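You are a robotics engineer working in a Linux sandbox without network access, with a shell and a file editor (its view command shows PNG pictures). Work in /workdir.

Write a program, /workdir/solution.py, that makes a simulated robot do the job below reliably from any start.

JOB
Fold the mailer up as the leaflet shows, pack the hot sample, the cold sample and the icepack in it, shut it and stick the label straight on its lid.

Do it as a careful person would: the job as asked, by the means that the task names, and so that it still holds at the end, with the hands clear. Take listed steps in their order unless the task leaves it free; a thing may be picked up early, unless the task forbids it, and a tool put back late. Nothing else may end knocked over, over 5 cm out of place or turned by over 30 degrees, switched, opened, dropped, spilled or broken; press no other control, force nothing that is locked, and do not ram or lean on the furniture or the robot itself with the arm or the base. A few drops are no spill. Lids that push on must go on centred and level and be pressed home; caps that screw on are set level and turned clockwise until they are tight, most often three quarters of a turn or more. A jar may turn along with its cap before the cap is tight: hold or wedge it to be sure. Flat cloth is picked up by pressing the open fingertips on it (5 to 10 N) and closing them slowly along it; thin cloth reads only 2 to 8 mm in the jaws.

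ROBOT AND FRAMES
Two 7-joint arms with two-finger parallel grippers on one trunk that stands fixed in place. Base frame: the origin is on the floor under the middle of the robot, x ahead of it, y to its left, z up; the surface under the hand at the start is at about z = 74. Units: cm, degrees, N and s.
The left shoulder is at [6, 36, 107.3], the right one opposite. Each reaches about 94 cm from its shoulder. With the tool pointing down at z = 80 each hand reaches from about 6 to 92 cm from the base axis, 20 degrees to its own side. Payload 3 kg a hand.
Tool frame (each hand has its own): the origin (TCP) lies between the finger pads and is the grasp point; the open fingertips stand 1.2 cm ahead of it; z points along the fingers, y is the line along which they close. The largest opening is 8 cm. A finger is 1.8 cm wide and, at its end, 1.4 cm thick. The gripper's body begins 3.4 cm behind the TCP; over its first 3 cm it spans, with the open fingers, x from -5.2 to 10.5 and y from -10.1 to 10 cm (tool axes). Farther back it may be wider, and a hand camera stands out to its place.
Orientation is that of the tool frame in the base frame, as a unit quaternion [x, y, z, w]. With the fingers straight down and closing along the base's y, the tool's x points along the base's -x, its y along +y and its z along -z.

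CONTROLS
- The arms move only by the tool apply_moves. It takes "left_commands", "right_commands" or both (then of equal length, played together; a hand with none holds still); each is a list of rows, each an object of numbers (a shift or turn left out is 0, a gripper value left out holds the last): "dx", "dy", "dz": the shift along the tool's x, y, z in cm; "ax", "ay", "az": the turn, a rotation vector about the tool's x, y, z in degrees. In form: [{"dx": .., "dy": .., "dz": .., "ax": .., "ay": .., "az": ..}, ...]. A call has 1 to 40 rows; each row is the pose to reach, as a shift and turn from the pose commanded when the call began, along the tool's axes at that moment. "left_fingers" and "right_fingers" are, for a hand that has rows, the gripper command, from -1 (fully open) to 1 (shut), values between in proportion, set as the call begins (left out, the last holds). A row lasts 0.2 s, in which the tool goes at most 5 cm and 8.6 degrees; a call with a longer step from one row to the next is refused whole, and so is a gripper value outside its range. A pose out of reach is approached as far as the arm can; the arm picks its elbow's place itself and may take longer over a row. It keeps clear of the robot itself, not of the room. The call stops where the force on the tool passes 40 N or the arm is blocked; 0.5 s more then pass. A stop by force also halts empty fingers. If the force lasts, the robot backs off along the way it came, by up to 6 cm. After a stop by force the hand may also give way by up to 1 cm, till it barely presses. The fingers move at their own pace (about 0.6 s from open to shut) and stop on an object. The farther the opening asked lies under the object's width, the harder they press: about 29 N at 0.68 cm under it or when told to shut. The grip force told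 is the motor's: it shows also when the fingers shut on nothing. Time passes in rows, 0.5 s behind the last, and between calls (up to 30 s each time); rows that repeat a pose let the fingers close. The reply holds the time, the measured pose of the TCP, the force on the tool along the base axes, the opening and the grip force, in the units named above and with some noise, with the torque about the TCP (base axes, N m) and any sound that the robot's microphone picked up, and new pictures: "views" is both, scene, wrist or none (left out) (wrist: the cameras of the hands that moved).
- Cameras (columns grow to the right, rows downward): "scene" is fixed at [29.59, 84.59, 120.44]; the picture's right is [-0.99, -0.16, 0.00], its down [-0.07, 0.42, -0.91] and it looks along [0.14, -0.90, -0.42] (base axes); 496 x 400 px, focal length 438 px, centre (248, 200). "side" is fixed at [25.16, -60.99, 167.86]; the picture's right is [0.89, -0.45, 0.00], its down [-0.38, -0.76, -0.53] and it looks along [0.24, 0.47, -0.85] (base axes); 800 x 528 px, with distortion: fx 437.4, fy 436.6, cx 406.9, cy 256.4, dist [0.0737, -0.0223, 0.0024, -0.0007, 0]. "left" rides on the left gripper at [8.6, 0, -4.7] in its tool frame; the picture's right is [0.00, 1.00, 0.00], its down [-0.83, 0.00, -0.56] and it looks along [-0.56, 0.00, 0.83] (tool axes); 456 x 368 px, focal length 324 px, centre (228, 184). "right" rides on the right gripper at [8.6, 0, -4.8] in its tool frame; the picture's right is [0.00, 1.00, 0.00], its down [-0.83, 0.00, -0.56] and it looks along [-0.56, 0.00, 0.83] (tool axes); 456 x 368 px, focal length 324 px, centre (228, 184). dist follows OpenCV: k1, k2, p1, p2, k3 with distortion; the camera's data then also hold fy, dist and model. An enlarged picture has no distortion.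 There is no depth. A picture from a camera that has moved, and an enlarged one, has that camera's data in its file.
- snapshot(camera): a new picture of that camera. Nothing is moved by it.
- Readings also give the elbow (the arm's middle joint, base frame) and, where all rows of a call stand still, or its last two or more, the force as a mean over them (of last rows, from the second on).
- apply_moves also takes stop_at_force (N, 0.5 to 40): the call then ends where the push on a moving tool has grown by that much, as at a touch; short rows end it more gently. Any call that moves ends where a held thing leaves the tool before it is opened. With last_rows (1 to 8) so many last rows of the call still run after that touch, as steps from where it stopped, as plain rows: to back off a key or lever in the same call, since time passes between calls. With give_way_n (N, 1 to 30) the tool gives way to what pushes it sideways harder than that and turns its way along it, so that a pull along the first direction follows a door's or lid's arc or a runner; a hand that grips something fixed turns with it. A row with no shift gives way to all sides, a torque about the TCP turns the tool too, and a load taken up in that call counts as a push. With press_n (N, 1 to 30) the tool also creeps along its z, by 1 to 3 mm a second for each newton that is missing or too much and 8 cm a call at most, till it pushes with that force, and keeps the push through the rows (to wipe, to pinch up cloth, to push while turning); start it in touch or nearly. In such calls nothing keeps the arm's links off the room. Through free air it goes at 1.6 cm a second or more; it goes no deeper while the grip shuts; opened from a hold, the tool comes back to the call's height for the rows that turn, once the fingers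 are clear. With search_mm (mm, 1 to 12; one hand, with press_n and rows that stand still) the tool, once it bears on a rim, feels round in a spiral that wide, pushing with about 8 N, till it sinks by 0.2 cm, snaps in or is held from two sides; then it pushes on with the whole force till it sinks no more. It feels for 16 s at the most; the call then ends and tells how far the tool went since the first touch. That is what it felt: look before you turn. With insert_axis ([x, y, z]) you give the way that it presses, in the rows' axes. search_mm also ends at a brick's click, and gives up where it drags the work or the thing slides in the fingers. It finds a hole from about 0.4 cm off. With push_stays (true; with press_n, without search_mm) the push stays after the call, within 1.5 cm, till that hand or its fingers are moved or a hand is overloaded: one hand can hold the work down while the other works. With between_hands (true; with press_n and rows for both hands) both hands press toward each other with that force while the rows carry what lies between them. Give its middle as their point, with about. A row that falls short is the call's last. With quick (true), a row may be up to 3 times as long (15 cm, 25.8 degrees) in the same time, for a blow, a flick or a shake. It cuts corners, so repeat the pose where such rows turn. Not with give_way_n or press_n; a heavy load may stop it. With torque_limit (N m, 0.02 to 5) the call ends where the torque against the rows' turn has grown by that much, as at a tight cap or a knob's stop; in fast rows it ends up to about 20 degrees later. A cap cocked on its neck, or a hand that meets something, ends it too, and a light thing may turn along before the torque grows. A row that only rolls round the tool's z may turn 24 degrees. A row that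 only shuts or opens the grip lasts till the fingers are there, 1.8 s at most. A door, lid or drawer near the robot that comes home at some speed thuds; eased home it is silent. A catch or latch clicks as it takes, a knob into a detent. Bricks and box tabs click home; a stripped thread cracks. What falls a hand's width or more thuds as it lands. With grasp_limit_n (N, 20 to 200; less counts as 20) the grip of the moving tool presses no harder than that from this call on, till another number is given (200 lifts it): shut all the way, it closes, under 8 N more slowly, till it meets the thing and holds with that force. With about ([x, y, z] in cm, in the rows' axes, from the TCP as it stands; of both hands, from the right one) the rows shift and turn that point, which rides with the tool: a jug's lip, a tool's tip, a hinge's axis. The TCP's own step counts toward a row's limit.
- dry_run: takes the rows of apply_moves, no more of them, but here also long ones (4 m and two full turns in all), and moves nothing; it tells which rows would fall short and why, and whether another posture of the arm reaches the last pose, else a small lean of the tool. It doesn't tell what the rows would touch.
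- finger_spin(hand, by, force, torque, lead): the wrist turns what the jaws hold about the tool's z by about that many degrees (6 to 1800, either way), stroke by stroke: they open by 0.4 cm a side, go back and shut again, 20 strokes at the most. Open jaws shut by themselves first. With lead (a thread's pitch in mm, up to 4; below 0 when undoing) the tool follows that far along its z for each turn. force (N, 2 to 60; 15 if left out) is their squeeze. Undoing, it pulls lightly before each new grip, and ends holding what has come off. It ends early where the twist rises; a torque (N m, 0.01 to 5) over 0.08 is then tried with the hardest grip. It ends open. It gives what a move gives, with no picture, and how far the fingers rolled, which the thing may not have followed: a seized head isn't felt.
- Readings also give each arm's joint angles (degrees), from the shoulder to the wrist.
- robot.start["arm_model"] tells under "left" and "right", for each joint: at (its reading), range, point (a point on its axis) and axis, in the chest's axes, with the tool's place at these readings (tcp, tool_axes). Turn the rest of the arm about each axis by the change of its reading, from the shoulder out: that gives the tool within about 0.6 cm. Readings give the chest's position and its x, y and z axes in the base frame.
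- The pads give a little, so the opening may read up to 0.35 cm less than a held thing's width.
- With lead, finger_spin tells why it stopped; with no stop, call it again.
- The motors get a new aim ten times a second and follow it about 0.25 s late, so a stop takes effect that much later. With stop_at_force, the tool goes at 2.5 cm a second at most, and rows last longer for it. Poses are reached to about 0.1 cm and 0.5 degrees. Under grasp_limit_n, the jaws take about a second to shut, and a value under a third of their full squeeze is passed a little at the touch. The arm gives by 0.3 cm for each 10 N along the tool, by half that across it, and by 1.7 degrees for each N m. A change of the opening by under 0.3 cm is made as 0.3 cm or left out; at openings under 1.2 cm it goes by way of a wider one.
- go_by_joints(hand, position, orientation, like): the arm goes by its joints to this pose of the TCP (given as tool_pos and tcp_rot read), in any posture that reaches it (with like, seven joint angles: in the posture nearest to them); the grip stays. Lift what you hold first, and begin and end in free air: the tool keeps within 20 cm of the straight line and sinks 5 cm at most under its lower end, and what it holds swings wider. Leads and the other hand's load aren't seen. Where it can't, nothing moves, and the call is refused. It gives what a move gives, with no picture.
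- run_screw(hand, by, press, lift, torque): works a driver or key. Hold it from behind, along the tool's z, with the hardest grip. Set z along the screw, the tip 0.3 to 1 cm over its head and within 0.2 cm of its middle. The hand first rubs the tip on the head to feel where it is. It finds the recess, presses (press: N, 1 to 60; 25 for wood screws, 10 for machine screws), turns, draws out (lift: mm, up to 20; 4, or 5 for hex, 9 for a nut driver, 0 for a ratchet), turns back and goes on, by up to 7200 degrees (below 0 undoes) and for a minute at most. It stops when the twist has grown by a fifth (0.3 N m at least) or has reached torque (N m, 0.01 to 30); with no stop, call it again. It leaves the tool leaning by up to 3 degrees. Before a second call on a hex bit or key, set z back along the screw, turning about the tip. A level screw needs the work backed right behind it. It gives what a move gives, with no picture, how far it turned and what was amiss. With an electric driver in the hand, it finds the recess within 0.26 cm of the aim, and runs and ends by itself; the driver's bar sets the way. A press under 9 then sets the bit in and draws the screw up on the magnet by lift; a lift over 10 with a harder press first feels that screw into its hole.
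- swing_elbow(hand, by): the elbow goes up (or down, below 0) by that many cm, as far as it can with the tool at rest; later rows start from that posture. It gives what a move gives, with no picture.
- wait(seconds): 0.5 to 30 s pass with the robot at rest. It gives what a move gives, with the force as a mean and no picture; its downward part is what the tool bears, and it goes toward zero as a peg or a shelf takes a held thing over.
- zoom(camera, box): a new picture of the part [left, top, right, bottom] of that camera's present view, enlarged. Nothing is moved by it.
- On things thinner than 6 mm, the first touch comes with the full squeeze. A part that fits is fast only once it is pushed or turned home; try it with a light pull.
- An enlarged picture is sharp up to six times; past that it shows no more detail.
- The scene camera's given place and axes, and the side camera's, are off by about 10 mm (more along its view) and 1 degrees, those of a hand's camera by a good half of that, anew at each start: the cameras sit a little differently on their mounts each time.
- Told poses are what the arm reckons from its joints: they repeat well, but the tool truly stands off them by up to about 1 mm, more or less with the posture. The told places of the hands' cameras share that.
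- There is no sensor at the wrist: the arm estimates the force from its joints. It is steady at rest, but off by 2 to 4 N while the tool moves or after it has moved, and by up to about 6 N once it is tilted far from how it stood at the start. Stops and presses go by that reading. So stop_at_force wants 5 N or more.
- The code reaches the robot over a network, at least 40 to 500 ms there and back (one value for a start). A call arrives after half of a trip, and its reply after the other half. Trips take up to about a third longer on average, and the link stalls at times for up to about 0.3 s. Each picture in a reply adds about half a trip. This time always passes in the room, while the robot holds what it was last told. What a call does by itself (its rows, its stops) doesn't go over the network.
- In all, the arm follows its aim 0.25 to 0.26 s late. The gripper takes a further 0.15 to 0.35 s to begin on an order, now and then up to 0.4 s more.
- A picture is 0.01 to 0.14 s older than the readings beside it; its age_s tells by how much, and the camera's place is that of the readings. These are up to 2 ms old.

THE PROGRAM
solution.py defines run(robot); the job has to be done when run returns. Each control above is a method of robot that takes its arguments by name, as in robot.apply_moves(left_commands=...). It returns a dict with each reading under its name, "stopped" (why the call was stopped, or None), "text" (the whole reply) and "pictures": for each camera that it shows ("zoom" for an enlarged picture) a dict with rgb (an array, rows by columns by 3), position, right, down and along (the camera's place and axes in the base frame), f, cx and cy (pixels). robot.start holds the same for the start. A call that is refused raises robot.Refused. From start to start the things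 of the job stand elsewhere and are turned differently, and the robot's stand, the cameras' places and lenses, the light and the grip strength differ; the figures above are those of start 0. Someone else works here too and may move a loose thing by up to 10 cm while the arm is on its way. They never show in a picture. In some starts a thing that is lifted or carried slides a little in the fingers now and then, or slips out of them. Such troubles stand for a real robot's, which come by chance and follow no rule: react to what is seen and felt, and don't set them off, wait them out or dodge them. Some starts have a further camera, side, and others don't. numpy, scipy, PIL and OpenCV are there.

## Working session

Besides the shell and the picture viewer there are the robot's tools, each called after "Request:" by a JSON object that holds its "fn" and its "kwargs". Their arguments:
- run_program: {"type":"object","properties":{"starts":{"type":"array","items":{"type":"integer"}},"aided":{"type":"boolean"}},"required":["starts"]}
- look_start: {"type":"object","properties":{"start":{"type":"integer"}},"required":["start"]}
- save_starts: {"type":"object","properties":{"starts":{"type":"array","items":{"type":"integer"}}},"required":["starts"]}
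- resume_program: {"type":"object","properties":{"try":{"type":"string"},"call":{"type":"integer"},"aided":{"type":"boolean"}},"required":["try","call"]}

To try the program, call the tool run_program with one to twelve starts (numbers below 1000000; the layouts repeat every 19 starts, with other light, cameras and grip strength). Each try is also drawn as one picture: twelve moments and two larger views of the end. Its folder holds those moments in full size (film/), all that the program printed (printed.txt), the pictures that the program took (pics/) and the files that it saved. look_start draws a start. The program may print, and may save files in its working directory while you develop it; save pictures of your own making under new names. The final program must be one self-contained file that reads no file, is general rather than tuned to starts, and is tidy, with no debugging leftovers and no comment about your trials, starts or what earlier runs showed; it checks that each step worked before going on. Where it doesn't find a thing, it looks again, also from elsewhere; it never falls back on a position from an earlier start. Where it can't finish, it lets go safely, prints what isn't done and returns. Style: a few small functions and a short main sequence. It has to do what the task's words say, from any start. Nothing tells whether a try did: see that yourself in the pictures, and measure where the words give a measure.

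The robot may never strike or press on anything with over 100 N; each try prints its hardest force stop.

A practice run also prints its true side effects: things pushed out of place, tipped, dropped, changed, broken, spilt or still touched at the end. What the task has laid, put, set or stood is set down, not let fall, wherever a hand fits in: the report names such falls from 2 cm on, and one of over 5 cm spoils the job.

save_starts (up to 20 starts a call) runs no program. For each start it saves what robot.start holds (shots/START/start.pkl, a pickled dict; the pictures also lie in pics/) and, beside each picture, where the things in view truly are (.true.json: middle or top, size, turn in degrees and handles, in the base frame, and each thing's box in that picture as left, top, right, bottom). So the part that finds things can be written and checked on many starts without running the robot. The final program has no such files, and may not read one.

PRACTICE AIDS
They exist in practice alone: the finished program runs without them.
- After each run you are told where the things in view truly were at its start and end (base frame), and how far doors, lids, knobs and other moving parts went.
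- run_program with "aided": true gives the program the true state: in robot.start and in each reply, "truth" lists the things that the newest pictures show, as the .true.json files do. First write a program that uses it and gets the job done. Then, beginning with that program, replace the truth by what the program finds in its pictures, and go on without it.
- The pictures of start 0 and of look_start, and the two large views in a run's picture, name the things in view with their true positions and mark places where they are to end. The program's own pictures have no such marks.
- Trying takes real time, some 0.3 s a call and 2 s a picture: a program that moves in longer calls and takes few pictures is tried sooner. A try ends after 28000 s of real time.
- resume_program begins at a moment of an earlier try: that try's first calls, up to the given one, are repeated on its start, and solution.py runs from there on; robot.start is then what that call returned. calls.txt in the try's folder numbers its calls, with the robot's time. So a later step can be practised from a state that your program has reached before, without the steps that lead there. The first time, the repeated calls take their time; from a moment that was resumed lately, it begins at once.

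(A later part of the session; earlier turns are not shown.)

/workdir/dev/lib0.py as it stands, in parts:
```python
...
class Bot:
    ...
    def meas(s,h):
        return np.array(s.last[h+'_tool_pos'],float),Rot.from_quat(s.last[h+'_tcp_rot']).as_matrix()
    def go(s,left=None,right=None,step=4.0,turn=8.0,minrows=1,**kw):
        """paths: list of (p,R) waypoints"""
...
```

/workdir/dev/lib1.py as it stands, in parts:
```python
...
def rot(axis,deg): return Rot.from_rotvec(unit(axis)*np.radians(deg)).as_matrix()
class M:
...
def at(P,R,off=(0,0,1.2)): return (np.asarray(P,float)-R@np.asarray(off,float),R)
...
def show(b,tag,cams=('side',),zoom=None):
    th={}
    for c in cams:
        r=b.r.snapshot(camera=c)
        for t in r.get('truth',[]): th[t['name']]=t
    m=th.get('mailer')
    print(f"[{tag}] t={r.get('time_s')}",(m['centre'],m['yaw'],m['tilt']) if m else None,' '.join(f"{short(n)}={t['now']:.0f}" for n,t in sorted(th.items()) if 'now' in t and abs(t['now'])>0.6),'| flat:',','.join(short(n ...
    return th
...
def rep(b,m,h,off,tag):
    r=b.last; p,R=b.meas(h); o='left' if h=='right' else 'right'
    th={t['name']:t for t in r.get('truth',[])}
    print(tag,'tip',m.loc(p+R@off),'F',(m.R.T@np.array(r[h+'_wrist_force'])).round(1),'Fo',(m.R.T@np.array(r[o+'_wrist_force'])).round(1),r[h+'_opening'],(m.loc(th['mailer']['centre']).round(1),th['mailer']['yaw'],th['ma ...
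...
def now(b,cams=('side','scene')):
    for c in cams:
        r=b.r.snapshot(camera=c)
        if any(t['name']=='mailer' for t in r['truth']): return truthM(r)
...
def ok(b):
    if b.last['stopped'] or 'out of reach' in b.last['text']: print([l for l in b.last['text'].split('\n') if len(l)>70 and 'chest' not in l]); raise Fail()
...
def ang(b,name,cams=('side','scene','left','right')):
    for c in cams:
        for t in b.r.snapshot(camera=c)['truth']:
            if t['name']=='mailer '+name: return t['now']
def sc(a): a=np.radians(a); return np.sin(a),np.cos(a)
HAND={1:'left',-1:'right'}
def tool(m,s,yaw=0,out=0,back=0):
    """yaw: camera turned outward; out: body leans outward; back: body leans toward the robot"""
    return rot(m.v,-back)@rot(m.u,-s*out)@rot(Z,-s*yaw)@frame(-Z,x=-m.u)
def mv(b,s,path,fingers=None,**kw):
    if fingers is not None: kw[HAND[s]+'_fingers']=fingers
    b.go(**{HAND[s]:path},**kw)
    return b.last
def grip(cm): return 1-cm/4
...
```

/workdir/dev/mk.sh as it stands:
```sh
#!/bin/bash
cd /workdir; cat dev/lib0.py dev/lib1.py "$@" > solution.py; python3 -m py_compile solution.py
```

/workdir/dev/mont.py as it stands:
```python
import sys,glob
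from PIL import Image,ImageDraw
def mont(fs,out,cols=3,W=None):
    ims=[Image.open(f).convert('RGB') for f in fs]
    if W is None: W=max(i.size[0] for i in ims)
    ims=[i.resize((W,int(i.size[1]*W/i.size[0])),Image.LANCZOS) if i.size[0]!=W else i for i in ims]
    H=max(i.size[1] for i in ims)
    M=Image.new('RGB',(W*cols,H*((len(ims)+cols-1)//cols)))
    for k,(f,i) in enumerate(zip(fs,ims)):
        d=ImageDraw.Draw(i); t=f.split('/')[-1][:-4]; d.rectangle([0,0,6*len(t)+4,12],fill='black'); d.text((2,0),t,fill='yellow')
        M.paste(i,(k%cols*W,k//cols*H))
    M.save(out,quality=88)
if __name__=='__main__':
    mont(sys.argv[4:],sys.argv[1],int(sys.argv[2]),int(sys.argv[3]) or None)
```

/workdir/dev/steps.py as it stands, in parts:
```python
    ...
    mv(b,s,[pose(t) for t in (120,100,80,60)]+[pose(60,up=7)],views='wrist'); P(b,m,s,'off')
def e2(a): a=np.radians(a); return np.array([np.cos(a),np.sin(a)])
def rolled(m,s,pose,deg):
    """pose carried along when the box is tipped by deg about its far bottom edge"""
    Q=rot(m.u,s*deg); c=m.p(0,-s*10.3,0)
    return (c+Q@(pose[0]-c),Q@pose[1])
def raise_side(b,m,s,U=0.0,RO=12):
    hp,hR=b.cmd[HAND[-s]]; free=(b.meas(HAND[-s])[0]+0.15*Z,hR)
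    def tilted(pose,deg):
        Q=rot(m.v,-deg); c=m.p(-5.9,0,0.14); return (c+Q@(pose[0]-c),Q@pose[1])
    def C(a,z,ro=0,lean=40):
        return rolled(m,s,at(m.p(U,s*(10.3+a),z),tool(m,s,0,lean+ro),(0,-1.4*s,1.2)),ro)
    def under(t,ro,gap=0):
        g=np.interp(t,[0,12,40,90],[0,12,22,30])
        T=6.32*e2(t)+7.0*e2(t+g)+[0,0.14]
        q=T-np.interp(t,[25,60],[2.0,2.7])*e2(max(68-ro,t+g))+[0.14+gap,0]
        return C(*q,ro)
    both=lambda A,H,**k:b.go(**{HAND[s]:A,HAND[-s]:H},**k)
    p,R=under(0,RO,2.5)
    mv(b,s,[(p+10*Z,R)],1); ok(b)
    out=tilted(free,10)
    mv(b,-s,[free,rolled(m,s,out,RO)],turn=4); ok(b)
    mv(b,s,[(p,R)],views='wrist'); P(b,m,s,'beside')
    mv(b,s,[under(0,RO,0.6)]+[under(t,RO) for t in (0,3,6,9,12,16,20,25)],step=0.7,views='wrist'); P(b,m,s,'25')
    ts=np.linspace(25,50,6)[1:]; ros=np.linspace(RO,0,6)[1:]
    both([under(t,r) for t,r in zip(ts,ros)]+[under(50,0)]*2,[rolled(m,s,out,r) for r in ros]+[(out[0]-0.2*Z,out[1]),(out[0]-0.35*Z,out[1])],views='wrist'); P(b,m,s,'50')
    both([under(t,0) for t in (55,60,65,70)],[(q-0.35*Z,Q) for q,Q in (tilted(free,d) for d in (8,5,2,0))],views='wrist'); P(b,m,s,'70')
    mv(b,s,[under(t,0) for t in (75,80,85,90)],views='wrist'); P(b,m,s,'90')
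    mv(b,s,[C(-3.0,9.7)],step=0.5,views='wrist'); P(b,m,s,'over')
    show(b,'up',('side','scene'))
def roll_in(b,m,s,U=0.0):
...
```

Request:
{"fn": "resume_program", "kwargs": {"try": "040_start16", "call": 37, "aided": true}}

```text
start 16: the program ran to its end; ended at 126 s after 36 calls; force stops 0; side effects: sample box front is still touched; picture: runs/048_start16/film.png
truly, at the start (base frame, cm): mailer middle [38.5, -7.3, 74.1], turned -88.0 degrees; hot sample middle [56.5, 29.9, 75.2], turned 12.0 degrees; mailer inside top [38.9, -7.3, 74.3], turned -88.0 degrees; cold sample middle [54.6, 37.1, 75.2], turned 15.0 degrees; icepack middle [52.7, 44.4, 75.2], turned 18.0 degrees; label middle [46.2, -41.2, 81.5], turned -115.0 degrees; sample box leaflet middle [80.9, -15.8, 87.3], turned -105.0 degrees; sample tray middle [54.6, 37.1, 74.4], turned 15.0 degrees; mailer tuck flap middle [65.0, -6.6, 74.1], turned to -0.0 degrees (shut 90.0, open 0.0); mailer right lid wing middle [56.8, -18.4, 74.1], turned to 0.0 degrees (shut 90.0, open 0.0); mailer lid middle [56.4, -6.8, 74.1], turned to -0.0 degrees (shut 90.0, open 0.0); mailer right back ear middle [47.8, -19.7, 74.1], turned to 0.0 degrees (shut 90.0, open 0.0); mailer left inner wall middle [38.0, 13.1, 74.1], turned to 0.0 degrees (shut 90.0, open 0.0); mailer back wall middle [47.6, -7.1, 74.1], turned to -0.0 degrees (shut 90.0, open 0.0); mailer left wall top middle [38.1, 9.7, 74.1], turned to 0.0 degrees (shut 90.0, open 0.0); mailer left back ear middle [47.1, 5.5, 74.1], turned to 0.0 degrees (shut 90.0, open 0.0)
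truly, at the end (base frame, cm): mailer middle [42.0, 7.0, 74.1], turned -87.0 degrees; hot sample middle [56.5, 29.9, 75.2], turned 12.0 degrees; mailer inside top [42.4, 7.0, 74.3], turned -87.0 degrees; cold sample middle [54.6, 37.1, 75.2], turned 15.0 degrees; icepack middle [52.7, 44.4, 75.2], turned 18.0 degrees; label middle [46.2, -41.2, 81.5], turned -115.0 degrees; mailer left front ear middle [35.6, 19.3, 77.2], turned to 0.2 degrees (shut 90.0, open 0.0); mailer front wall middle [36.1, 6.7, 77.3], turned to 89.3 degrees (shut 90.0, open 0.0); mailer left outer wall middle [41.5, 20.5, 74.2], turned to 0.5 degrees (shut 90.0, open 0.0); mailer right back ear middle [47.4, -3.5, 77.9], turned to 73.5 degrees (shut 90.0, open 0.0); mailer right front ear middle [39.0, -4.2, 77.2], turned to 65.9 degrees (shut 90.0, open 0.0); mailer right lid wing middle [53.5, -4.1, 85.2], turned to 0.1 degrees (shut 90.0, open 0.0); mailer left wall top middle [41.3, 23.9, 74.2], turned to 1.1 degrees (shut 90.0, open 0.0); mailer right outer wall middle [42.6, -6.5, 74.2], turned to 0.5 degrees (shut 90.0, open 0.0); mailer left back ear middle [48.6, 19.9, 76.9], turned to 0.1 degrees (shut 90.0, open 0.0); mailer back wall middle [49.3, 7.3, 77.0], turned to 65.3 degrees (shut 90.0, open 0.0)
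truly, parts that move: mailer tuck flap turns from 90 (shut) to 0 (open) degrees: -0 at the start, -0 to -0 on the way, -0 at the end; mailer right lid wing turns from 90 (shut) to 0 (open) degrees: 0 at the start, 0 to 0.1 on the way, 0.1 at the end; mailer lid turns from 90 (shut) to 0 (open) degrees: -0 at the start, -0.1 to -0 on the way, -0.1 at the end; mailer right back ear turns from 90 (shut) to 0 (open) degrees: 0 at the start, 0 to 73.6 on the way, 73.5 at the end; mailer left inner wall turns from 90 (shut) to 0 (open) degrees: 0 at the start, 0 to 0.2 on the way, 0.2 at the end; mailer back wall turns from 90 (shut) to 0 (open) degrees: -0 at the start, -0 to 65.3 on the way, 65.3 at the end; mailer left wall top turns from 90 (shut) to 0 (open) degrees: 0 at the start, 0 to 3.7 on the way, 1.1 at the end; mailer left back ear turns from 90 (shut) to 0 (open) degrees: 0 at the start, 0 to 0.1 on the way, 0.1 at the end
, 32, -50]
O 1.3 6.3 40 tip [-0.01 -9.88  7.78] F [-2.4  1.8 -1.4] Fo [-2.   0.9 11.6] 4.6 (array([ 0.1, -0. ,  0.1]), -87.0, 0) F=89.4 Rbe=73.6 Rfe=71.4  [42, 17, -5, 140, 94, 33, -52]
O 1.3 5.2 40 tip [-0.04 -9.82  6.71] F [-1.7  1.  -1.3] Fo [-2.5  0.5 11.9] 4.6 (array([ 0.1, -0. ,  0.1]), -87.0, 0) F=89.4 Rbe=73.5 Rfe=71.4  [42, 19, -5, 139, 96, 33, -54]
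O 0.2 4.5 40 tip [ 0.22 -8.8   6.38] F [ 1.9 -0.2  7.8] Fo [ 2.8 -0.5  9.6] 4.54 (array([0. , 0. , 0.1]), -87.0, 0) B=65.3 F=90.4 Rbe=73.5 Rfe=81.1  [43, 20, -4, 138, 97, 32, -54]
O 0.2 5.0 20 tip [ 0.04 -8.34  5.79] F [-0.4  0.   0. ] Fo [-3.7  2.  11.7] 4.62 (array([0. , 0. , 0.1]), -88.0, 0) B=65.3 F=89.8 Rbe=73.5 Rfe=78.3  [53, 21, -7, 137, 66, 19, -19]
O 0.2 4.8 0 tip [-0.04 -8.24  4.76] F [-0.3  1.3 -0.2] Fo [-2.6  2.2 10.7] 4.6 (array([0. , 0. , 0.1]), -88.0, 0) B=65.3 F=89.7 Rbe=73.5 Rfe=71.6  [63, 24, -17, 135, 17, 23, 28]
O 0.2 3.8 0 tip [-0.03 -8.27  3.7 ] F [-0.5  1.1 -1. ] Fo [-0.8  1.3  9.8] 4.6 (array([0. , 0. , 0.1]), -88.0, 0) B=65.3 F=90.0 Rbe=73.5 Rfe=69.9  [60, 25, -14, 135, 17, 22, 29]
O 0.2 2.8 0 tip [-0.05 -8.21  2.79] F [-1.4 -0.3  0.6] Fo [-1.5  1.7  8.5] 4.6 (array([0. , 0. , 0.1]), -88.0, 0) B=65.3 F=89.7 Rbe=73.5 Rfe=68.4  [57, 26, -11, 135, 14, 20, 30]
[down] t=None ([42.0, 7.0, 74.2], -88.0, 0) B=65 F=90 Lwt=1 Rbe=74 Rfe=68 | flat: Lfe,Low,Riw,Row,Rwt
w 3.7 tip [ 0.01 -8.62  2.62] F [-0.2 -0.4  0.5] Fo [-2.3  1.9 11.6] 3.72 (array([0. , 0. , 0.1]), -87.0, 0) B=65.3 F=89.4 Rbe=73.5 Rfe=67.4  [56, 26, -11, 135, 15, 19, 30]
w 2.9 tip [-0.03 -9.06  2.64] F [-0.2  0.9 -0.8] Fo [-1.3  1.   9.1] 2.92 (array([0. , 0. , 0.2]), -88.0, 0) B=65.3 F=89.4 Rbe=73.5 Rfe=69.1  [56, 26, -11, 136, 15, 19, 29]
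w 2.1 tip [-0.04 -9.42  2.63] F [-1.5 -0.1  0. ] Fo [-1.4  2.6  9.6] 2.12 (array([-0. , -0.1,  0.1]), -88.0, 0) B=65.3 F=89.5 Rbe=73.5 Rfe=69.5  [56, 26, -11, 136, 15, 19, 29]
w 1.3 tip [-0.01 -9.84  2.65] F [-1.2 -0.9 -0.9] Fo [-0.8 -0.2  9.6] 1.32 (array([0. , 0. , 0.2]), -88.0, 0) B=65.3 F=89.4 Rbe=73.5 Rfe=67.3  [55, 26, -11, 137, 15, 19, 28]
shut tip [ 0.02 -9.94  2.6 ] F [-1.3  0.4 -1.3] Fo [-0.3  0.5  9.9] 0.0 (array([0. , 0. , 0.2]), -87.0, 0) B=65.3 F=89.3 Rbe=73.5 Rfe=67.0  [55, 26, -11, 137, 15, 19, 28]
open tip [ 0.01 -9.94  2.6 ] F [-1.5  0.4 -1.3] Fo [ 0.3 -0.1  8.7] 4.0 (array([0. , 0. , 0.1]), -87.0, 0) B=65.3 F=89.3 Rbe=73.5 Rfe=67.0  [55, 26, -11, 137, 15, 19, 28]
[rolled] t=None ([42.0, 7.0, 74.1], -87.0, 0) B=65 F=89 Lwt=1 Rbe=74 Rfe=66 | flat: Lbe,Lfe,Low,Rwing,Row
```

```bash
cd /workdir; cat runs/048_start16/printed.txt | head -12 | cut -c1-260;  cat runs/048_start16/calls.txt | tail -38 | tr '\n' ';'; ls runs/048_start16/pics | tr '\n' ' '
```

```text
beside tip [ -0.04 -25.74   4.96] F [-2.5  0.5 -1.8] Fo [-0.9 -0.9  4.7] 0.0 (array([0. , 0.6, 1.6]), -87.0, 6) B=65.0 F=79.5 Low=2.2 Lwt=3.4  [30, 16, -14, 148, 85, 43, -65]
25 tip [  0.03 -19.43  11.13] F [ 0.2  0.7 -0.6] Fo [-0.2 -0.3  3.1] 0.0 (array([0.1, 0.6, 1.5]), -87.0, 5) F=79.6 Low=2.2 Lwt=3.2 Rbe=73.6 Rfe=71.5  [34, 6, -10, 149, 81, 38, -51]
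50 tip [ -0.01 -16.87   8.39] F [-1.8  1.1 -1.5] Fo [-1.2  1.4  9.8] 0.0 (array([0.1, 0.1, 0.1]), -87.0, 0) F=79.3 Rbe=73.6 Rfe=71.5  [36, 12, -8, 146, 88, 37, -55]
70 tip [ -0.05 -13.2    9.48] F [-0.9  1.3 -0.5] Fo [-2.7  0.7 11.8] 0.0 (array([ 0.1, -0. ,  0.1]), -87.0, 0) F=89.5 Rbe=73.6 Rfe=71.5  [38, 12, -5, 144, 89, 34, -51]
90 tip [-0.01 -9.34  9.3 ] F [-2.3 -0.2 -0.9] Fo [-2.5  0.7 13.2] 0.0 (array([ 0.1, -0. ,  0.1]), -87.0, 0) F=89.6 Rbe=73.6 Rfe=71.4  [40, 15, -2, 140, 92, 32, -49]
over tip [ 0.   -8.4   8.83] F [-2.7  0.6 -0.3] Fo [-2.1  1.  13.9] 0.0 (array([ 0.1, -0. ,  0.1]), -87.0, 0) B=65.3 F=89.5 Rbe=73.6 Rfe=71.4  [44, 16, -4, 139, 93, 32, -50]
[up] t=None ([42.1, 7.0, 74.1], -87.0, 0) B=65 F=90 Lwt=1 Rbe=74 Rfe=71 | flat: Lfe,Low,Rwing,Row,Rwt
[46.4, 15.7, -5.5, 158.2, 15.2, 6.0, -61.4]
opened tip [-0.04 -8.41  8.77] F [-2.8  0.9  0.1] Fo [-1.8  0.9 12.9] 4.6 (array([ 0.1, -0. ,  0.1]), -87.0, 0) B=65.3 F=89.5 Rbe=73.6 Rfe=71.4  [44, 16, -4, 139, 94, 32, -50]
O 1.3 6.3 40 tip [-0.01 -9.88  7.78] F [-2.4  1.8 -1.4] Fo [-2.   0.9 11.6] 4.6 (array([ 0.1, -0. ,  0.1]), -87.0, 0) F=89.4 Rbe=73.6 Rfe=71.4  [42, 17, -5, 140, 94, 33, -52]
O 1.3 5.2 40 tip [-0.04 -9.82  6.71] F [-1.7  1.  -1.3] Fo [-2.5  0.5 11.9] 4.6 (array([ 0.1, -0. ,  0.1]), -87.0, 0) F=89.4 Rbe=73.5 Rfe=71.4  [42, 19, -5, 139, 96, 33, -54]
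O 0.2 4.5 40 tip [ 0.22 -8.8   6.38] F [ 1.9 -0.2  7.8] Fo [ 2.8 -0.5  9.6] 4.54 (array([0. , 0. , 0.1]), -87.0, 0) B=65.3 F=90.4 Rbe=73.5 Rfe=81.1  [43, 20, -4, 138, 97, 32, -54]
36 75.7 s apply_moves;37 77.6 s apply_moves;38 77.8 s snapshot;39 79.2 s apply_moves;40 81.1 s go_by_joints;41 83.2 s apply_moves;42 84.3 s apply_moves;43 84.4 s snapshot;44 86.2 s apply_moves;45 88.0 s apply_moves;46 89.2 s apply_moves;47 93.6 s apply_moves;48 95.8 s apply_moves;49 97.4 s apply_moves;50 99.0 s apply_moves;51 100.4 s apply_moves;52 100.7 s snapshot;53 100.9 s snapshot;54 102.9 s apply_moves;55 104.6 s apply_moves;56 106.0 s apply_moves;57 107.5 s apply_moves;58 109.3 s apply_moves;59 111.5 s apply_moves;60 112.9 s apply_moves;61 114.2 s apply_moves;62 114.5 s snapshot;63 114.7 s snapshot;64 116.1 s apply_moves;65 117.4 s apply_moves;66 118.8 s apply_moves;67 120.2 s apply_moves;68 121.9 s apply_moves;69 123.9 s apply_moves;70 125.2 s apply_moves;71 125.5 s snapshot;72 125.7 s snapshot;73 126.0 s snapshot;055_side.json 055_side.png 061_side.json 061_side.png 065_right.json 065_right.png 066_right.json 066_right.png 068_left.json 068_left.png 068_right.json 068_right.png 069_left.json 069_left.png 069_right.json 069_right.png 070_right.json 070_right.png 072_right.json 072_right.png 073_side.json 073_side.png 074_scene.json 074_scene.png 075_right.json 075_right.png 076_right.json 076_right.png 077_right.json 077_right.png 078_right.json 078_right.png 080_right.json 080_right.png 081_right.json 081_right.png 082_right.json 082_right.png 083_right.json 083_right.png 085_side.json 085_side.png 086_scene.json 086_scene.png 087_right.json 087_right.png 088_right.json 088_right.png 089_right.json 089_right.png 090_right.json 090_right.png 091_right.json 091_right.png 093_right.json 093_right.png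 094_right.json 094_right.png 095_side.json 095_side.png 096_scene.json 096_scene.png 097_right.json 097_right.png 
```

```bash
cd /workdir; python3 - <<'EOF'
s=open('dev/steps.py').read()
s=s.replace("Q=rot(m.u,s*deg); c=m.p(0,-s*10.3,0)","Q=rot(m.u,s*deg); c=m.p(0,-s*PIV,0)").replace("def e2(a)","PIV=15.35\ndef e2(a)")
s=s.replace("def raise_side(b,m,s,U=0.0,RO=12)","def raise_side(b,m,s,U=0.0,RO=11)")
open('dev/steps.py','w').write(s)
EOF
cat > dev/e42.py <<'EOF'
HIDE={'Lbe','Lfe'}
def main(b):
    m=now(b)
    p,R=b.cmd['left']; b.cmd['left']=(p-0.3*Z,R)
    raise_side(b,m,-1); roll_in(b,m,-1)
EOF
dev/mk.sh dev/steps.py dev/e42.py
```

```text
(no output)
```

Request:
{"fn": "resume_program", "kwargs": {"try": "048_start16", "call": 42, "aided": true}}

```text
start 16: the program ran to its end; ended at 115 s after 19 calls; force stops 1, the hardest at 41 N; side effects: sample box front is still touched; sample box right side is still touched; sample box right inner is still touched; picture: runs/049_start16/film.png
truly, at the start (base frame, cm): mailer middle [38.5, -7.3, 74.1], turned -88.0 degrees; hot sample middle [56.5, 29.9, 75.2], turned 12.0 degrees; mailer inside top [38.9, -7.3, 74.3], turned -88.0 degrees; cold sample middle [54.6, 37.1, 75.2], turned 15.0 degrees; icepack middle [52.7, 44.4, 75.2], turned 18.0 degrees; label middle [46.2, -41.2, 81.5], turned -115.0 degrees; sample box leaflet middle [80.9, -15.8, 87.3], turned -105.0 degrees; sample tray middle [54.6, 37.1, 74.4], turned 15.0 degrees; mailer tuck flap middle [65.0, -6.6, 74.1], turned to -0.0 degrees (shut 90.0, open 0.0); mailer right lid wing middle [56.8, -18.4, 74.1], turned to 0.0 degrees (shut 90.0, open 0.0); mailer lid middle [56.4, -6.8, 74.1], turned to -0.0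 degrees (shut 90.0, open 0.0); mailer right back ear middle [47.8, -19.7, 74.1], turned to 0.0 degrees (shut 90.0, open 0.0); mailer left inner wall middle [38.0, 13.1, 74.1], turned to 0.0 degrees (shut 90.0, open 0.0); mailer back wall middle [47.6, -7.1, 74.1], turned to -0.0 degrees (shut 90.0, open 0.0); mailer left wall top middle [38.1, 9.7, 74.1], turned to 0.0 degrees (shut 90.0, open 0.0); mailer left back ear middle [47.1, 5.5, 74.1], turned to 0.0 degrees (shut 90.0, open 0.0)
truly, at the end (base frame, cm): mailer middle [42.1, 7.2, 74.1], turned -87.0 degrees; hot sample middle [56.5, 29.9, 75.2], turned 12.0 degrees; mailer inside top [42.5, 7.2, 74.3], turned -87.0 degrees; cold sample middle [54.6, 37.1, 75.2], turned 15.0 degrees; icepack middle [52.7, 44.4, 75.2], turned 18.0 degrees; label middle [46.2, -41.2, 81.5], turned -115.0 degrees; mailer right inner wall middle [42.6, -0.3, 79.5], turned to 100.0 degrees (shut 90.0, open 0.0); mailer right wall top middle [42.8, -3.0, 80.8], turned to 21.4 degrees (shut 90.0, open 0.0); mailer right outer wall middle [42.8, -3.2, 77.3], turned to 89.8 degrees (shut 90.0, open 0.0); mailer right front ear middle [39.4, -3.0, 77.2], turned to 89.5 degrees (shut 90.0, open 0.0); mailer right back ear middle [47.5, -2.5, 78.0], turned to 90.7 degrees (shut 90.0, open 0.0); mailer left front ear middle [35.4, 19.4, 77.2], turned to 0.0 degrees (shut 90.0, open 0.0); mailer front wall middle [36.2, 6.8, 77.3], turned to 89.0 degrees (shut 90.0, open 0.0); mailer left outer wall middle [41.3, 20.6, 74.2], turned to 0.7 degrees (shut 90.0, open 0.0); mailer back wall middle [49.4, 7.6, 77.0], turned to 64.9 degrees (shut 90.0, open 0.0); mailer left wall top middle [41.1, 24.1, 74.2], turned to 1.2 degrees (shut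 90.0, open 0.0)
truly, parts that move: mailer tuck flap turns from 90 (shut) to 0 (open) degrees: -0 at the start, -0 to -0 on the way, -0 at the end; mailer right lid wing turns from 90 (shut) to 0 (open) degrees: 0 at the start, 0 to 0.1 on the way, 0.1 at the end; mailer lid turns from 90 (shut) to 0 (open) degrees: -0 at the start, -0.1 to -0 on the way, -0.1 at the end; mailer right back ear turns from 90 (shut) to 0 (open) degrees: 0 at the start, 0 to 99.2 on the way, 90.7 at the end; mailer left inner wall turns from 90 (shut) to 0 (open) degrees: 0 at the start, 0 to 3.3 on the way, 3.3 at the end; mailer back wall turns from 90 (shut) to 0 (open) degrees: -0 at the start, -0 to 64.9 on the way, 64.9 at the end; mailer left wall top turns from 90 (shut) to 0 (open) degrees: 0 at the start, 0 to 4.9 on the way, 1.2 at the end; mailer left back ear turns from 90 (shut) to 0 (open) degrees: 0 at the start, 0 to 0.1 on the way, 0.1 at the end
w=8.5 Row=22.2 Rwt=9.4  
50 tip [ -0.17 -16.86   8.27] F [-1.5 -0.1 -1.3] Fo [-2.1  2.5 13.6] 0.0 (array([0. , 0.1, 0.1]), -87.0, 0) F=79.4 Lwt=1.3 Rbe=73.6 Rfe=79.5 Riw=5.8 Row=53.9 Rwt=6.6  
70 tip [ -0.09 -13.24   9.27] F [-1.1 -0.5 -1.2] Fo [-2.7  2.2 12.2] 0.0 (array([0. , 0.1, 0.1]), -87.0, 0) F=89.6 Rbe=82.6 Rfe=88.5 Riw=5.2 Row=75.8 Rwt=6.0  
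90 tip [-0.09 -9.52  9.07] F [-0.7 -3.  -2.3] Fo [-2.   1.6 11.2] 0.0 (array([0. , 0.1, 0.2]), -87.0, 0) F=89.6 Rbe=92.1 Rfe=90.1 Riw=12.4 Row=90.4 Rwt=17.6  
over tip [-0.13 -8.47  8.6 ] F [-1.5 -2.6  0.2] Fo [-2.5  1.9 14.8] 0.0 (array([0. , 0.1, 0.2]), -87.0, 0) F=89.6 Rbe=94.5 Rfe=90.1 Riw=12.2 Row=90.4 Rwt=33.5  
[up] t=None ([42.0, 7.1, 74.1], -87.0, 0) F=90 Low=1 Lwt=1 Rbe=94 Rfe=90 Riw=12 Row=90 Rwt=34 | flat: Lfe,Rwing
opened tip [-0.13 -8.44  8.6 ] F [-2.  -0.7  0.6] Fo [-2.3  1.9 13.7] 4.58 (array([0.1, 0.1, 0.1]), -86.0, 0) F=89.6 Rbe=94.7 Rfe=90.0 Riw=12.3 Row=90.4 Rwt=35.3  
O 1.3 6.3 40 tip [-0.04 -9.9   7.66] F [-1.6  1.7  1.3] Fo [-0.9  2.  11. ] 4.6 (array([0.1, 0.1, 0.1]), -86.0, 0) F=89.6 Rbe=88.9 Rfe=89.4 Riw=11.8 Row=87.6 Rwt=37.7  
O 1.3 5.2 40 tip [-0.02 -9.87  6.72] F [-0.6  1.3  3.4] Fo [-1.5  1.9 12.9] 4.64 (array([0.1, 0.1, 0.1]), -86.0, 0) F=89.5 Rbe=94.1 Rfe=89.5 Riw=11.5 Row=88.9 Rwt=47.5  
O 0.2 4.5 40 tip [-0.02 -9.07  5.99] F [-1.3 -4.   3.4] Fo [-2.4  2.1 12.6] 4.58 (array([0.1, 0.1, 0.1]), -86.0, 0) F=89.5 Rbe=99.2 Rfe=90.2 Riw=23.7 Row=90.5 Rwt=54.6  
O 0.2 5.0 20 tip [-0.05 -8.52  5.84] F [-0.8 -2.2  4. ] Fo [-2.6  1.6 12.9] 4.58 (array([0.1, 0.1, 0.1]), -87.0, 0) B=64.9 F=89.5 Rbe=97.7 Rfe=90.1 Riw=51.5 Row=90.4 Rwt=45.9  
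O 0.2 4.8 0 tip [ 0.02 -8.23  5.07] F [-1.1  1.2  9.3] Fo [-1.7  1.2 13.2] 4.56 (array([0.1, 0.1, 0.1]), -87.0, 0) B=64.7 F=89.5 Rbe=93.1 Rfe=90.1 Riw=89.8 Row=90.4 Rwt=28.3  
O 0.2 3.8 0 tip [ 0.05 -8.05  4.59] F [-2.7 -0.4 21.3] Fo [-1.5  1.4 12.5] 4.58 (array([0.1, 0.1, 0.1]), -87.0, 0) B=64.8 F=89.5 Rbe=92.3 Rfe=90.0 Riw=97.8 Row=90.4 Rwt=23.6  
STOPPED stopped in row 3 (right hand): the force on the tool passed its limit at 41 N (the readings are from after the stop); the commanded pose is now the measured one
O 0.2 2.8 0 tip [ 0.22 -7.94  4.53] F [-1.1  0.4  4.3] Fo [1.6 1.5 0.9] 4.72 (array([0.2, 0.2, 0.2]), -87.0, 0) B=64.9 F=89.1 Rbe=91.0 Rfe=89.5 Riw=99.8 Row=89.9 Rwt=21.3  
['stopped in row 3 (right hand): the force on the tool passed its limit at 41 N (the readings are from after the stop); the commanded pose is now the measured one']
ABORT
```

```bash
cd /workdir; cat runs/049_start16/calls.txt | tail -21 | tr '\n' ';'; ls runs/049_start16/pics/*right.png | tr '\n' ' '; python3 dev/mont.py /tmp/m.jpg 3 456 $(ls runs/049_start16/pics/*right.png | tail -6)
```

```text
41 83.2 s apply_moves;42 84.3 s apply_moves;43 84.4 s snapshot;44 86.2 s apply_moves;45 87.9 s apply_moves;46 89.2 s apply_moves;47 93.5 s apply_moves;48 95.7 s apply_moves;49 97.5 s apply_moves;50 99.1 s apply_moves;51 100.5 s apply_moves;52 100.7 s snapshot;53 101.0 s snapshot;54 102.9 s apply_moves;55 104.7 s apply_moves;56 106.0 s apply_moves;57 107.6 s apply_moves;58 109.3 s apply_moves;59 111.6 s apply_moves;60 113.0 s apply_moves;61 114.5 s apply_moves;runs/049_start16/pics/066_right.png runs/049_start16/pics/067_right.png runs/049_start16/pics/069_right.png runs/049_start16/pics/070_right.png runs/049_start16/pics/071_right.png runs/049_start16/pics/073_right.png runs/049_start16/pics/076_right.png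 runs/049_start16/pics/077_right.png runs/049_start16/pics/078_right.png runs/049_start16/pics/079_right.png runs/049_start16/pics/081_right.png runs/049_start16/pics/082_right.png runs/049_start16/pics/083_right.png runs/049_start16/pics/084_right.png 
```

View /tmp/m.jpg

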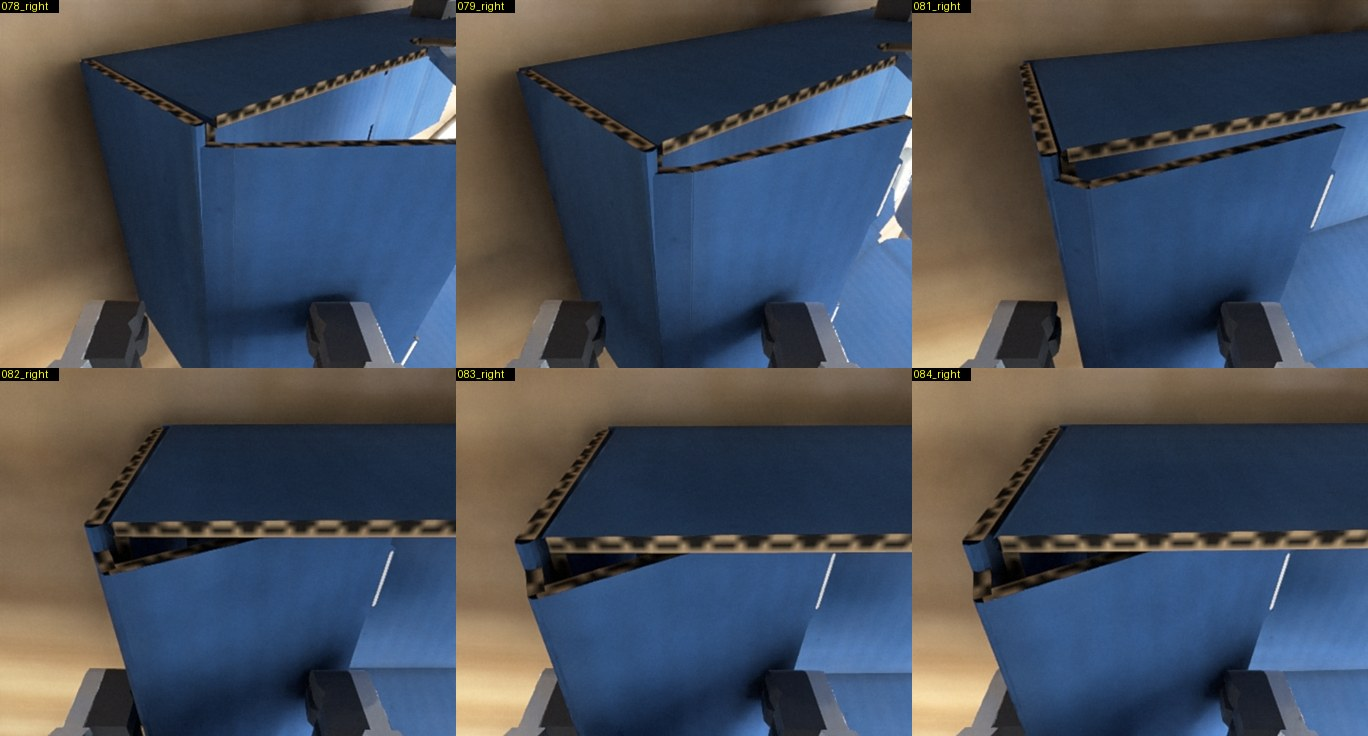

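```bash
cd /workdir; cat > dev/e43.py <<'EOF'
def main(b):
    m=M((32.1,-7.6),2.0); h='left'; V=7; D=3.65
    def T(l): return tool(m,1,90,0,l)
    P=lambda t:(rep(b,m,h,(0,0,0),t),ok(b))
    RH=tool(m,-1,90,23)
    hold=lambda z:at(m.p(26.5,-7,z),RH,(0.875,0,1.2))
    def swing(be,tf,tilt,du=0):
        s0,c0=sc(tilt); s1,c1=sc(be+tilt); s2,c2=sc(be+tilt+tf)
        return (m.p(12.2-6.3*c0-11.8*c1-D*c2+du,V,0.14+6.3*s0+11.8*s1+D*s2),T(90-be-tilt-tf))
    def sw(be): return swing(be,np.interp(be,[0,30,60,100,140],[36,30,20,8,0]),np.interp(be,[0,15,100,130],[0,3,3,0]),np.interp(be,[120,150],[0,-2.5]))
    def down(a): 
        s1,c1=sc(a); tf=np.interp(a,[0,30,80],[90,50,14]); s2,c2=sc(a+tf)
        return (m.p(5.9-11.8*c1-D*c2,V,0.14+0.1+11.8*s1+D*s2),T(90-a-tf))
    b.go(right=[hold(2),at(m.p(26.5,-27,12),RH)])
    for k,n in enumerate((0,0,0,4,8)):
        b.go(left=[sw(t) for t in np.arange(115,141,5)]+[sw(142),sw(144)],views='wrist'); P('over')
        for i in range(n):
            b.last=b.r.wait(seconds=30); print('   ',b.last['left_wrist_force'],end='')
        b.go(left=[sw(t) for t in np.arange(140,79,-5)]+[down(t) for t in np.arange(80,-1,-5)]); print('cycle',k,'hold',30*n,'B',ang(b,'back wall'))
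        if k<4: b.go(left=[down(t) for t in np.arange(5,81,5)]+[sw(t) for t in np.arange(80,111,5)])
    b.r.wait(seconds=30); print('B later',ang(b,'back wall'))
EOF
dev/mk.sh dev/steps.py dev/e43.py
```

```text
(no output)
```

Request:
{"fn": "resume_program", "kwargs": {"try": "035_start16", "call": 14, "aided": true}}

```text
start 16: the program ran to its end; ended at 53 s after 6 calls; force stops 1, the hardest at 43 N; side effects: sample box front is still touched; picture: runs/050_start16/film.png
truly, at the start (base frame, cm): mailer middle [38.5, -7.3, 74.1], turned -88.0 degrees; hot sample middle [56.5, 29.9, 75.2], turned 12.0 degrees; mailer inside top [38.9, -7.3, 74.3], turned -88.0 degrees; cold sample middle [54.6, 37.1, 75.2], turned 15.0 degrees; icepack middle [52.7, 44.4, 75.2], turned 18.0 degrees; label middle [46.2, -41.2, 81.5], turned -115.0 degrees; sample box leaflet middle [80.9, -15.8, 87.3], turned -105.0 degrees; sample tray middle [54.6, 37.1, 74.4], turned 15.0 degrees; mailer tuck flap middle [65.0, -6.6, 74.1], turned to -0.0 degrees (shut 90.0, open 0.0); mailer right lid wing middle [56.8, -18.4, 74.1], turned to 0.0 degrees (shut 90.0, open 0.0); mailer lid middle [56.4, -6.8, 74.1], turned to -0.0 degrees (shut 90.0, open 0.0); mailer right back ear middle [47.8, -19.7, 74.1], turned to 0.0 degrees (shut 90.0, open 0.0); mailer left inner wall middle [38.0, 13.1, 74.1], turned to 0.0 degrees (shut 90.0, open 0.0); mailer back wall middle [47.6, -7.1, 74.1], turned to -0.0 degrees (shut 90.0, open 0.0); mailer left wall top middle [38.1, 9.7, 74.1], turned to 0.0 degrees (shut 90.0, open 0.0); mailer left back ear middle [47.1, 5.5, 74.1], turned to 0.0 degrees (shut 90.0, open 0.0)
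truly, at the end (base frame, cm): mailer middle [45.6, -6.7, 80.0], turned -87.0 degrees; hot sample middle [56.5, 29.9, 75.2], turned 12.0 degrees; mailer inside top [45.7, -6.7, 79.6], turned -87.0 degrees; cold sample middle [54.6, 37.1, 75.2], turned 15.0 degrees; icepack middle [52.7, 44.4, 75.2], turned 18.0 degrees; label middle [46.2, -41.2, 81.5], turned -115.0 degrees; mailer left front ear middle [47.2, 6.0, 88.0], turned to 0.0 degrees (shut 90.0, open 0.0); mailer front wall middle [47.9, -6.6, 88.1], turned to 45.1 degrees (shut 90.0, open 0.0); mailer left outer wall middle [45.0, 6.8, 80.0], turned to 0.8 degrees (shut 90.0, open 0.0); mailer left wall top middle [44.8, 10.3, 80.0], turned to 0.0 degrees (shut 90.0, open 0.0); mailer left back ear middle [47.9, 6.0, 74.2], turned to 0.8 degrees (shut 90.0, open 0.0); mailer back wall middle [48.7, -6.6, 74.1], turned to 90.7 degrees (shut 90.0, open 0.0); label feeder middle [49.2, -42.6, 77.7], turned -115.0 degrees; mailer right inner wall middle [46.6, -27.1, 80.1], turned to 0.0 degrees (shut 90.0, open 0.0); mailer left inner wall middle [44.7, 13.7, 80.0], turned to 0.0 degrees (shut 90.0, open 0.0); mailer left lid wing middle [57.0, 5.4, 74.2], turned to 0.2 degrees (shut 90.0, open 0.0)
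truly, parts that move: mailer tuck flap turns from 90 (shut) to 0 (open) degrees: -0 at the start, -0 to -0 on the way, 0 at the end; mailer right lid wing turns from 90 (shut) to 0 (open) degrees: 0 at the start, 0 to 0.1 on the way, 0.1 at the end; mailer lid turns from 90 (shut) to 0 (open) degrees: -0 at the start, -0 to 3.3 on the way, 1.5 at the end; mailer right back ear turns from 90 (shut) to 0 (open) degrees: 0 at the start, 0 to 0 on the way, 0 at the end; mailer left inner wall turns from 90 (shut) to 0 (open) degrees: 0 at the start, 0 to 0 on the way, 0 at the end; mailer back wall turns from 90 (shut) to 0 (open) degrees: -0 at the start, -0 to 138.3 on the way, 90.7 at the end; mailer left wall top turns from 90 (shut) to 0 (open) degrees: 0 at the start, 0 to 0 on the way, 0 at the end; mailer left back ear turns from 90 (shut) to 0 (open) degrees: 0 at the start, -0.4 to 0.8 on the way, 0.8 at the end
over tip [17.03  7.13  9.84] F [ 6.3 -0.  16.7] Fo [-1.6  1.1  0.4] 0.28 (array([9.7, 0.5, 4.1]), -87.0, 140) B=138.3 F=6.3 Low=-3.4 lid=1.5  
cycle 0 hold 0 B 58.1
STOPPED stopped in row 6 (left hand): the force on the tool passed its limit at 43 N (the readings are from after the stop); the commanded pose is now the measured one
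over tip [15.91  7.1  14.28] F [0.5 0.7 7.8] Fo [-0.8  1.5 -0.9] 0.28 (array([13.5,  0.4,  6. ]), -87.0, 91) B=90.8 F=45.5  
['stopped in row 6 (left hand): the force on the tool passed its limit at 43 N (the readings are from after the stop); the commanded pose is now the measured one']
ABORT
```

```bash
cd /workdir; sed -i 's/enumerate((0,0,0,4,8))/enumerate((6,))/; s/if k<4:/if k<0:/' dev/e43.py; dev/mk.sh dev/steps.py dev/e43.py
```

```text
(no output)
```

Request:
{"fn": "resume_program", "kwargs": {"try": "035_start16", "call": 14, "aided": true}}

```text
start 16: the program ran to its end; ended at 260 s after 12 calls; force stops 0; side effects: sample box front is still touched; picture: runs/051_start16/film.png
truly, at the start (base frame, cm): mailer middle [38.5, -7.3, 74.1], turned -88.0 degrees; hot sample middle [56.5, 29.9, 75.2], turned 12.0 degrees; mailer inside top [38.9, -7.3, 74.3], turned -88.0 degrees; cold sample middle [54.6, 37.1, 75.2], turned 15.0 degrees; icepack middle [52.7, 44.4, 75.2], turned 18.0 degrees; label middle [46.2, -41.2, 81.5], turned -115.0 degrees; sample box leaflet middle [80.9, -15.8, 87.3], turned -105.0 degrees; sample tray middle [54.6, 37.1, 74.4], turned 15.0 degrees; mailer tuck flap middle [65.0, -6.6, 74.1], turned to -0.0 degrees (shut 90.0, open 0.0); mailer right lid wing middle [56.8, -18.4, 74.1], turned to 0.0 degrees (shut 90.0, open 0.0); mailer lid middle [56.4, -6.8, 74.1], turned to -0.0 degrees (shut 90.0, open 0.0); mailer right back ear middle [47.8, -19.7, 74.1], turned to 0.0 degrees (shut 90.0, open 0.0); mailer left inner wall middle [38.0, 13.1, 74.1], turned to 0.0 degrees (shut 90.0, open 0.0); mailer back wall middle [47.6, -7.1, 74.1], turned to -0.0 degrees (shut 90.0, open 0.0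); mailer left wall top middle [38.1, 9.7, 74.1], turned to 0.0 degrees (shut 90.0, open 0.0); mailer left back ear middle [47.1, 5.5, 74.1], turned to 0.0 degrees (shut 90.0, open 0.0)
truly, at the end (base frame, cm): mailer middle [32.4, -7.3, 74.3], turned -87.0 degrees; hot sample middle [56.5, 29.9, 75.2], turned 12.0 degrees; mailer inside top [32.8, -7.3, 74.4], turned -87.0 degrees; cold sample middle [54.6, 37.1, 75.2], turned 15.0 degrees; icepack middle [52.7, 44.4, 75.2], turned 18.0 degrees; label middle [46.2, -41.2, 81.5], turned -115.0 degrees; mailer left front ear middle [25.9, 5.0, 77.4], turned to 0.0 degrees (shut 90.0, open 0.0); mailer front wall middle [26.4, -7.6, 77.5], turned to 88.1 degrees (shut 90.0, open 0.0); mailer left outer wall middle [31.8, 6.2, 74.3], turned to 0.7 degrees (shut 90.0, open 0.0); mailer left wall top middle [31.6, 9.7, 74.3], turned to 0.0 degrees (shut 90.0, open 0.0); mailer left back ear middle [38.9, 5.6, 76.9], turned to 0.3 degrees (shut 90.0, open 0.0); mailer back wall middle [39.5, -7.0, 77.1], turned to 67.9 degrees (shut 90.0, open 0.0); mailer left inner wall middle [31.5, 13.1, 74.4], turned to 0.0 degrees (shut 90.0, open 0.0); label feeder middle [49.2, -42.6, 77.7], turned -115.0 degrees; mailer left lid wing middle [42.5, 4.7, 85.3], turned to 0.3 degrees (shut 90.0, open 0.0); mailer right front ear middle [27.0, -20.2, 77.4], turned to 0.0 degrees (shut 90.0, open 0.0)
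truly, parts that move: mailer tuck flap turns from 90 (shut) to 0 (open) degrees: -0 at the start, -0 to -0 on the way, -0 at the end; mailer right lid wing turns from 90 (shut) to 0 (open) degrees: 0 at the start, 0 to 0.1 on the way, 0.1 at the end; mailer lid turns from 90 (shut) to 0 (open) degrees: -0 at the start, -0 to 4.7 on the way, 4.7 at the end; mailer right back ear turns from 90 (shut) to 0 (open) degrees: 0 at the start, 0 to 0 on the way, 0 at the end; mailer left inner wall turns from 90 (shut) to 0 (open) degrees: 0 at the start, 0 to 0 on the way, 0 at the end; mailer back wall turns from 90 (shut) to 0 (open) degrees: -0 at the start, -0 to 138.6 on the way, 67.9 at the end; mailer left wall top turns from 90 (shut) to 0 (open) degrees: 0 at the start, 0 to 0 on the way, 0 at the end; mailer left back ear turns from 90 (shut) to 0 (open) degrees: 0 at the start, -0.9 to 0.3 on the way, 0.3 at the end
over tip [16.93  7.16  9.83] F [ 4.7  0.  15.9] Fo [-2.   1.1  0.1] 0.28 (array([9.6, 0.5, 4.2]), -87.0, 140) B=138.4 F=5.8 Low=-3.3 lid=1.9  
    [3.6, 0.9, 14.7]    [3.2, 0.8, 14.1]    [2.9, 0.8, 13.6]    [2.4, 0.7, 13.0]    [2.2, 0.5, 12.5]    [1.9, 0.5, 12.1]cycle 0 hold 180 B 67.9
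B later 67.9
```

```bash
cd /workdir; cat > dev/e44.py <<'EOF'
HIDE={'Lbe','Lfe','Low','Lwt','Liw'}
def main(b):
    m=M((42.05,7.05),3.0); s=-1
    def K(u,a,z,w,lean,psi): return at(m.p(u,s*a,z),rot(Z,s*psi)@tool(m,s,0,lean),(0,s*w/2,1.2))
    p,R=b.cmd['left']; b.cmd['left']=(p-0.3*Z,R)
    mv(b,s,[K(-3,10.85,4.9,5.5,18,20),K(-5.0,11.1,4.7,6.5,15,40)],grip(6.5),step=0.6,turn=4,views='wrist'); P(b,m,s,'slid')
    mv(b,s,[K(-5.4,11.0,4.7,6.5,15,40),K(-5.98,10.48,4.7,6.5,15,40)],step=0.3,views='wrist'); P(b,m,s,'corner')
    p,R=b.meas('left')
    mv(b,-s,[(p,R)]*4,grip(2.5)); mv(b,-s,[(p+5*Z+m.v*-s*1,R),(m.p(-5.9,-s*9,28),R)],views='wrist'); ok(b); show(b,'let go',('side','scene','right'))
    R=tool(m,-s,90)
    def T(B,r=20.5):
        sn,cs=sc(B); return at(m.p(5.9+r*cs+0.14+1.5,-s*6,r*sn),R)
    p,_=T(60); mv(b,-s,[(p+8*Z,R),(p,R)],1); ok(b)
    for B in (80,90,96,102):
        mv(b,-s,[T(B)],step=1.5,views='wrist'); P(b,m,-s,f'B {B}')
    show(b,'B up',('side','scene','right'))
    for z,w,l in ((4.7,6.5,0),(3.8,6.5,0),(2.8,6.5,0),(2.6,5.3,0),(2.6,4.2,0),(2.6,3.2,0),(2.6,2.5,0),(2.6,2.0,0)):
        mv(b,s,[K(-5.98,10.48,z,w,l,40)]*2,grip(w),step=0.4,turn=4,views='wrist'); P(b,m,s,f'K {z} {w}')
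    mv(b,s,[K(-5.98,10.48,2.6,2,0,40)]*4,grip(1.2),views='wrist'); P(b,m,s,'shut')
    mv(b,s,[K(-5.98,10.48,2.6,2,0,40)]*4,grip(4),views='wrist'); P(b,m,s,'open')
    mv(b,s,[K(-5.98,10.48,12,2,0,40)],views='wrist'); show(b,'rolled',('side','scene',HAND[s]))
EOF
dev/mk.sh dev/steps.py dev/e44.py
```

```text
(no output)
```

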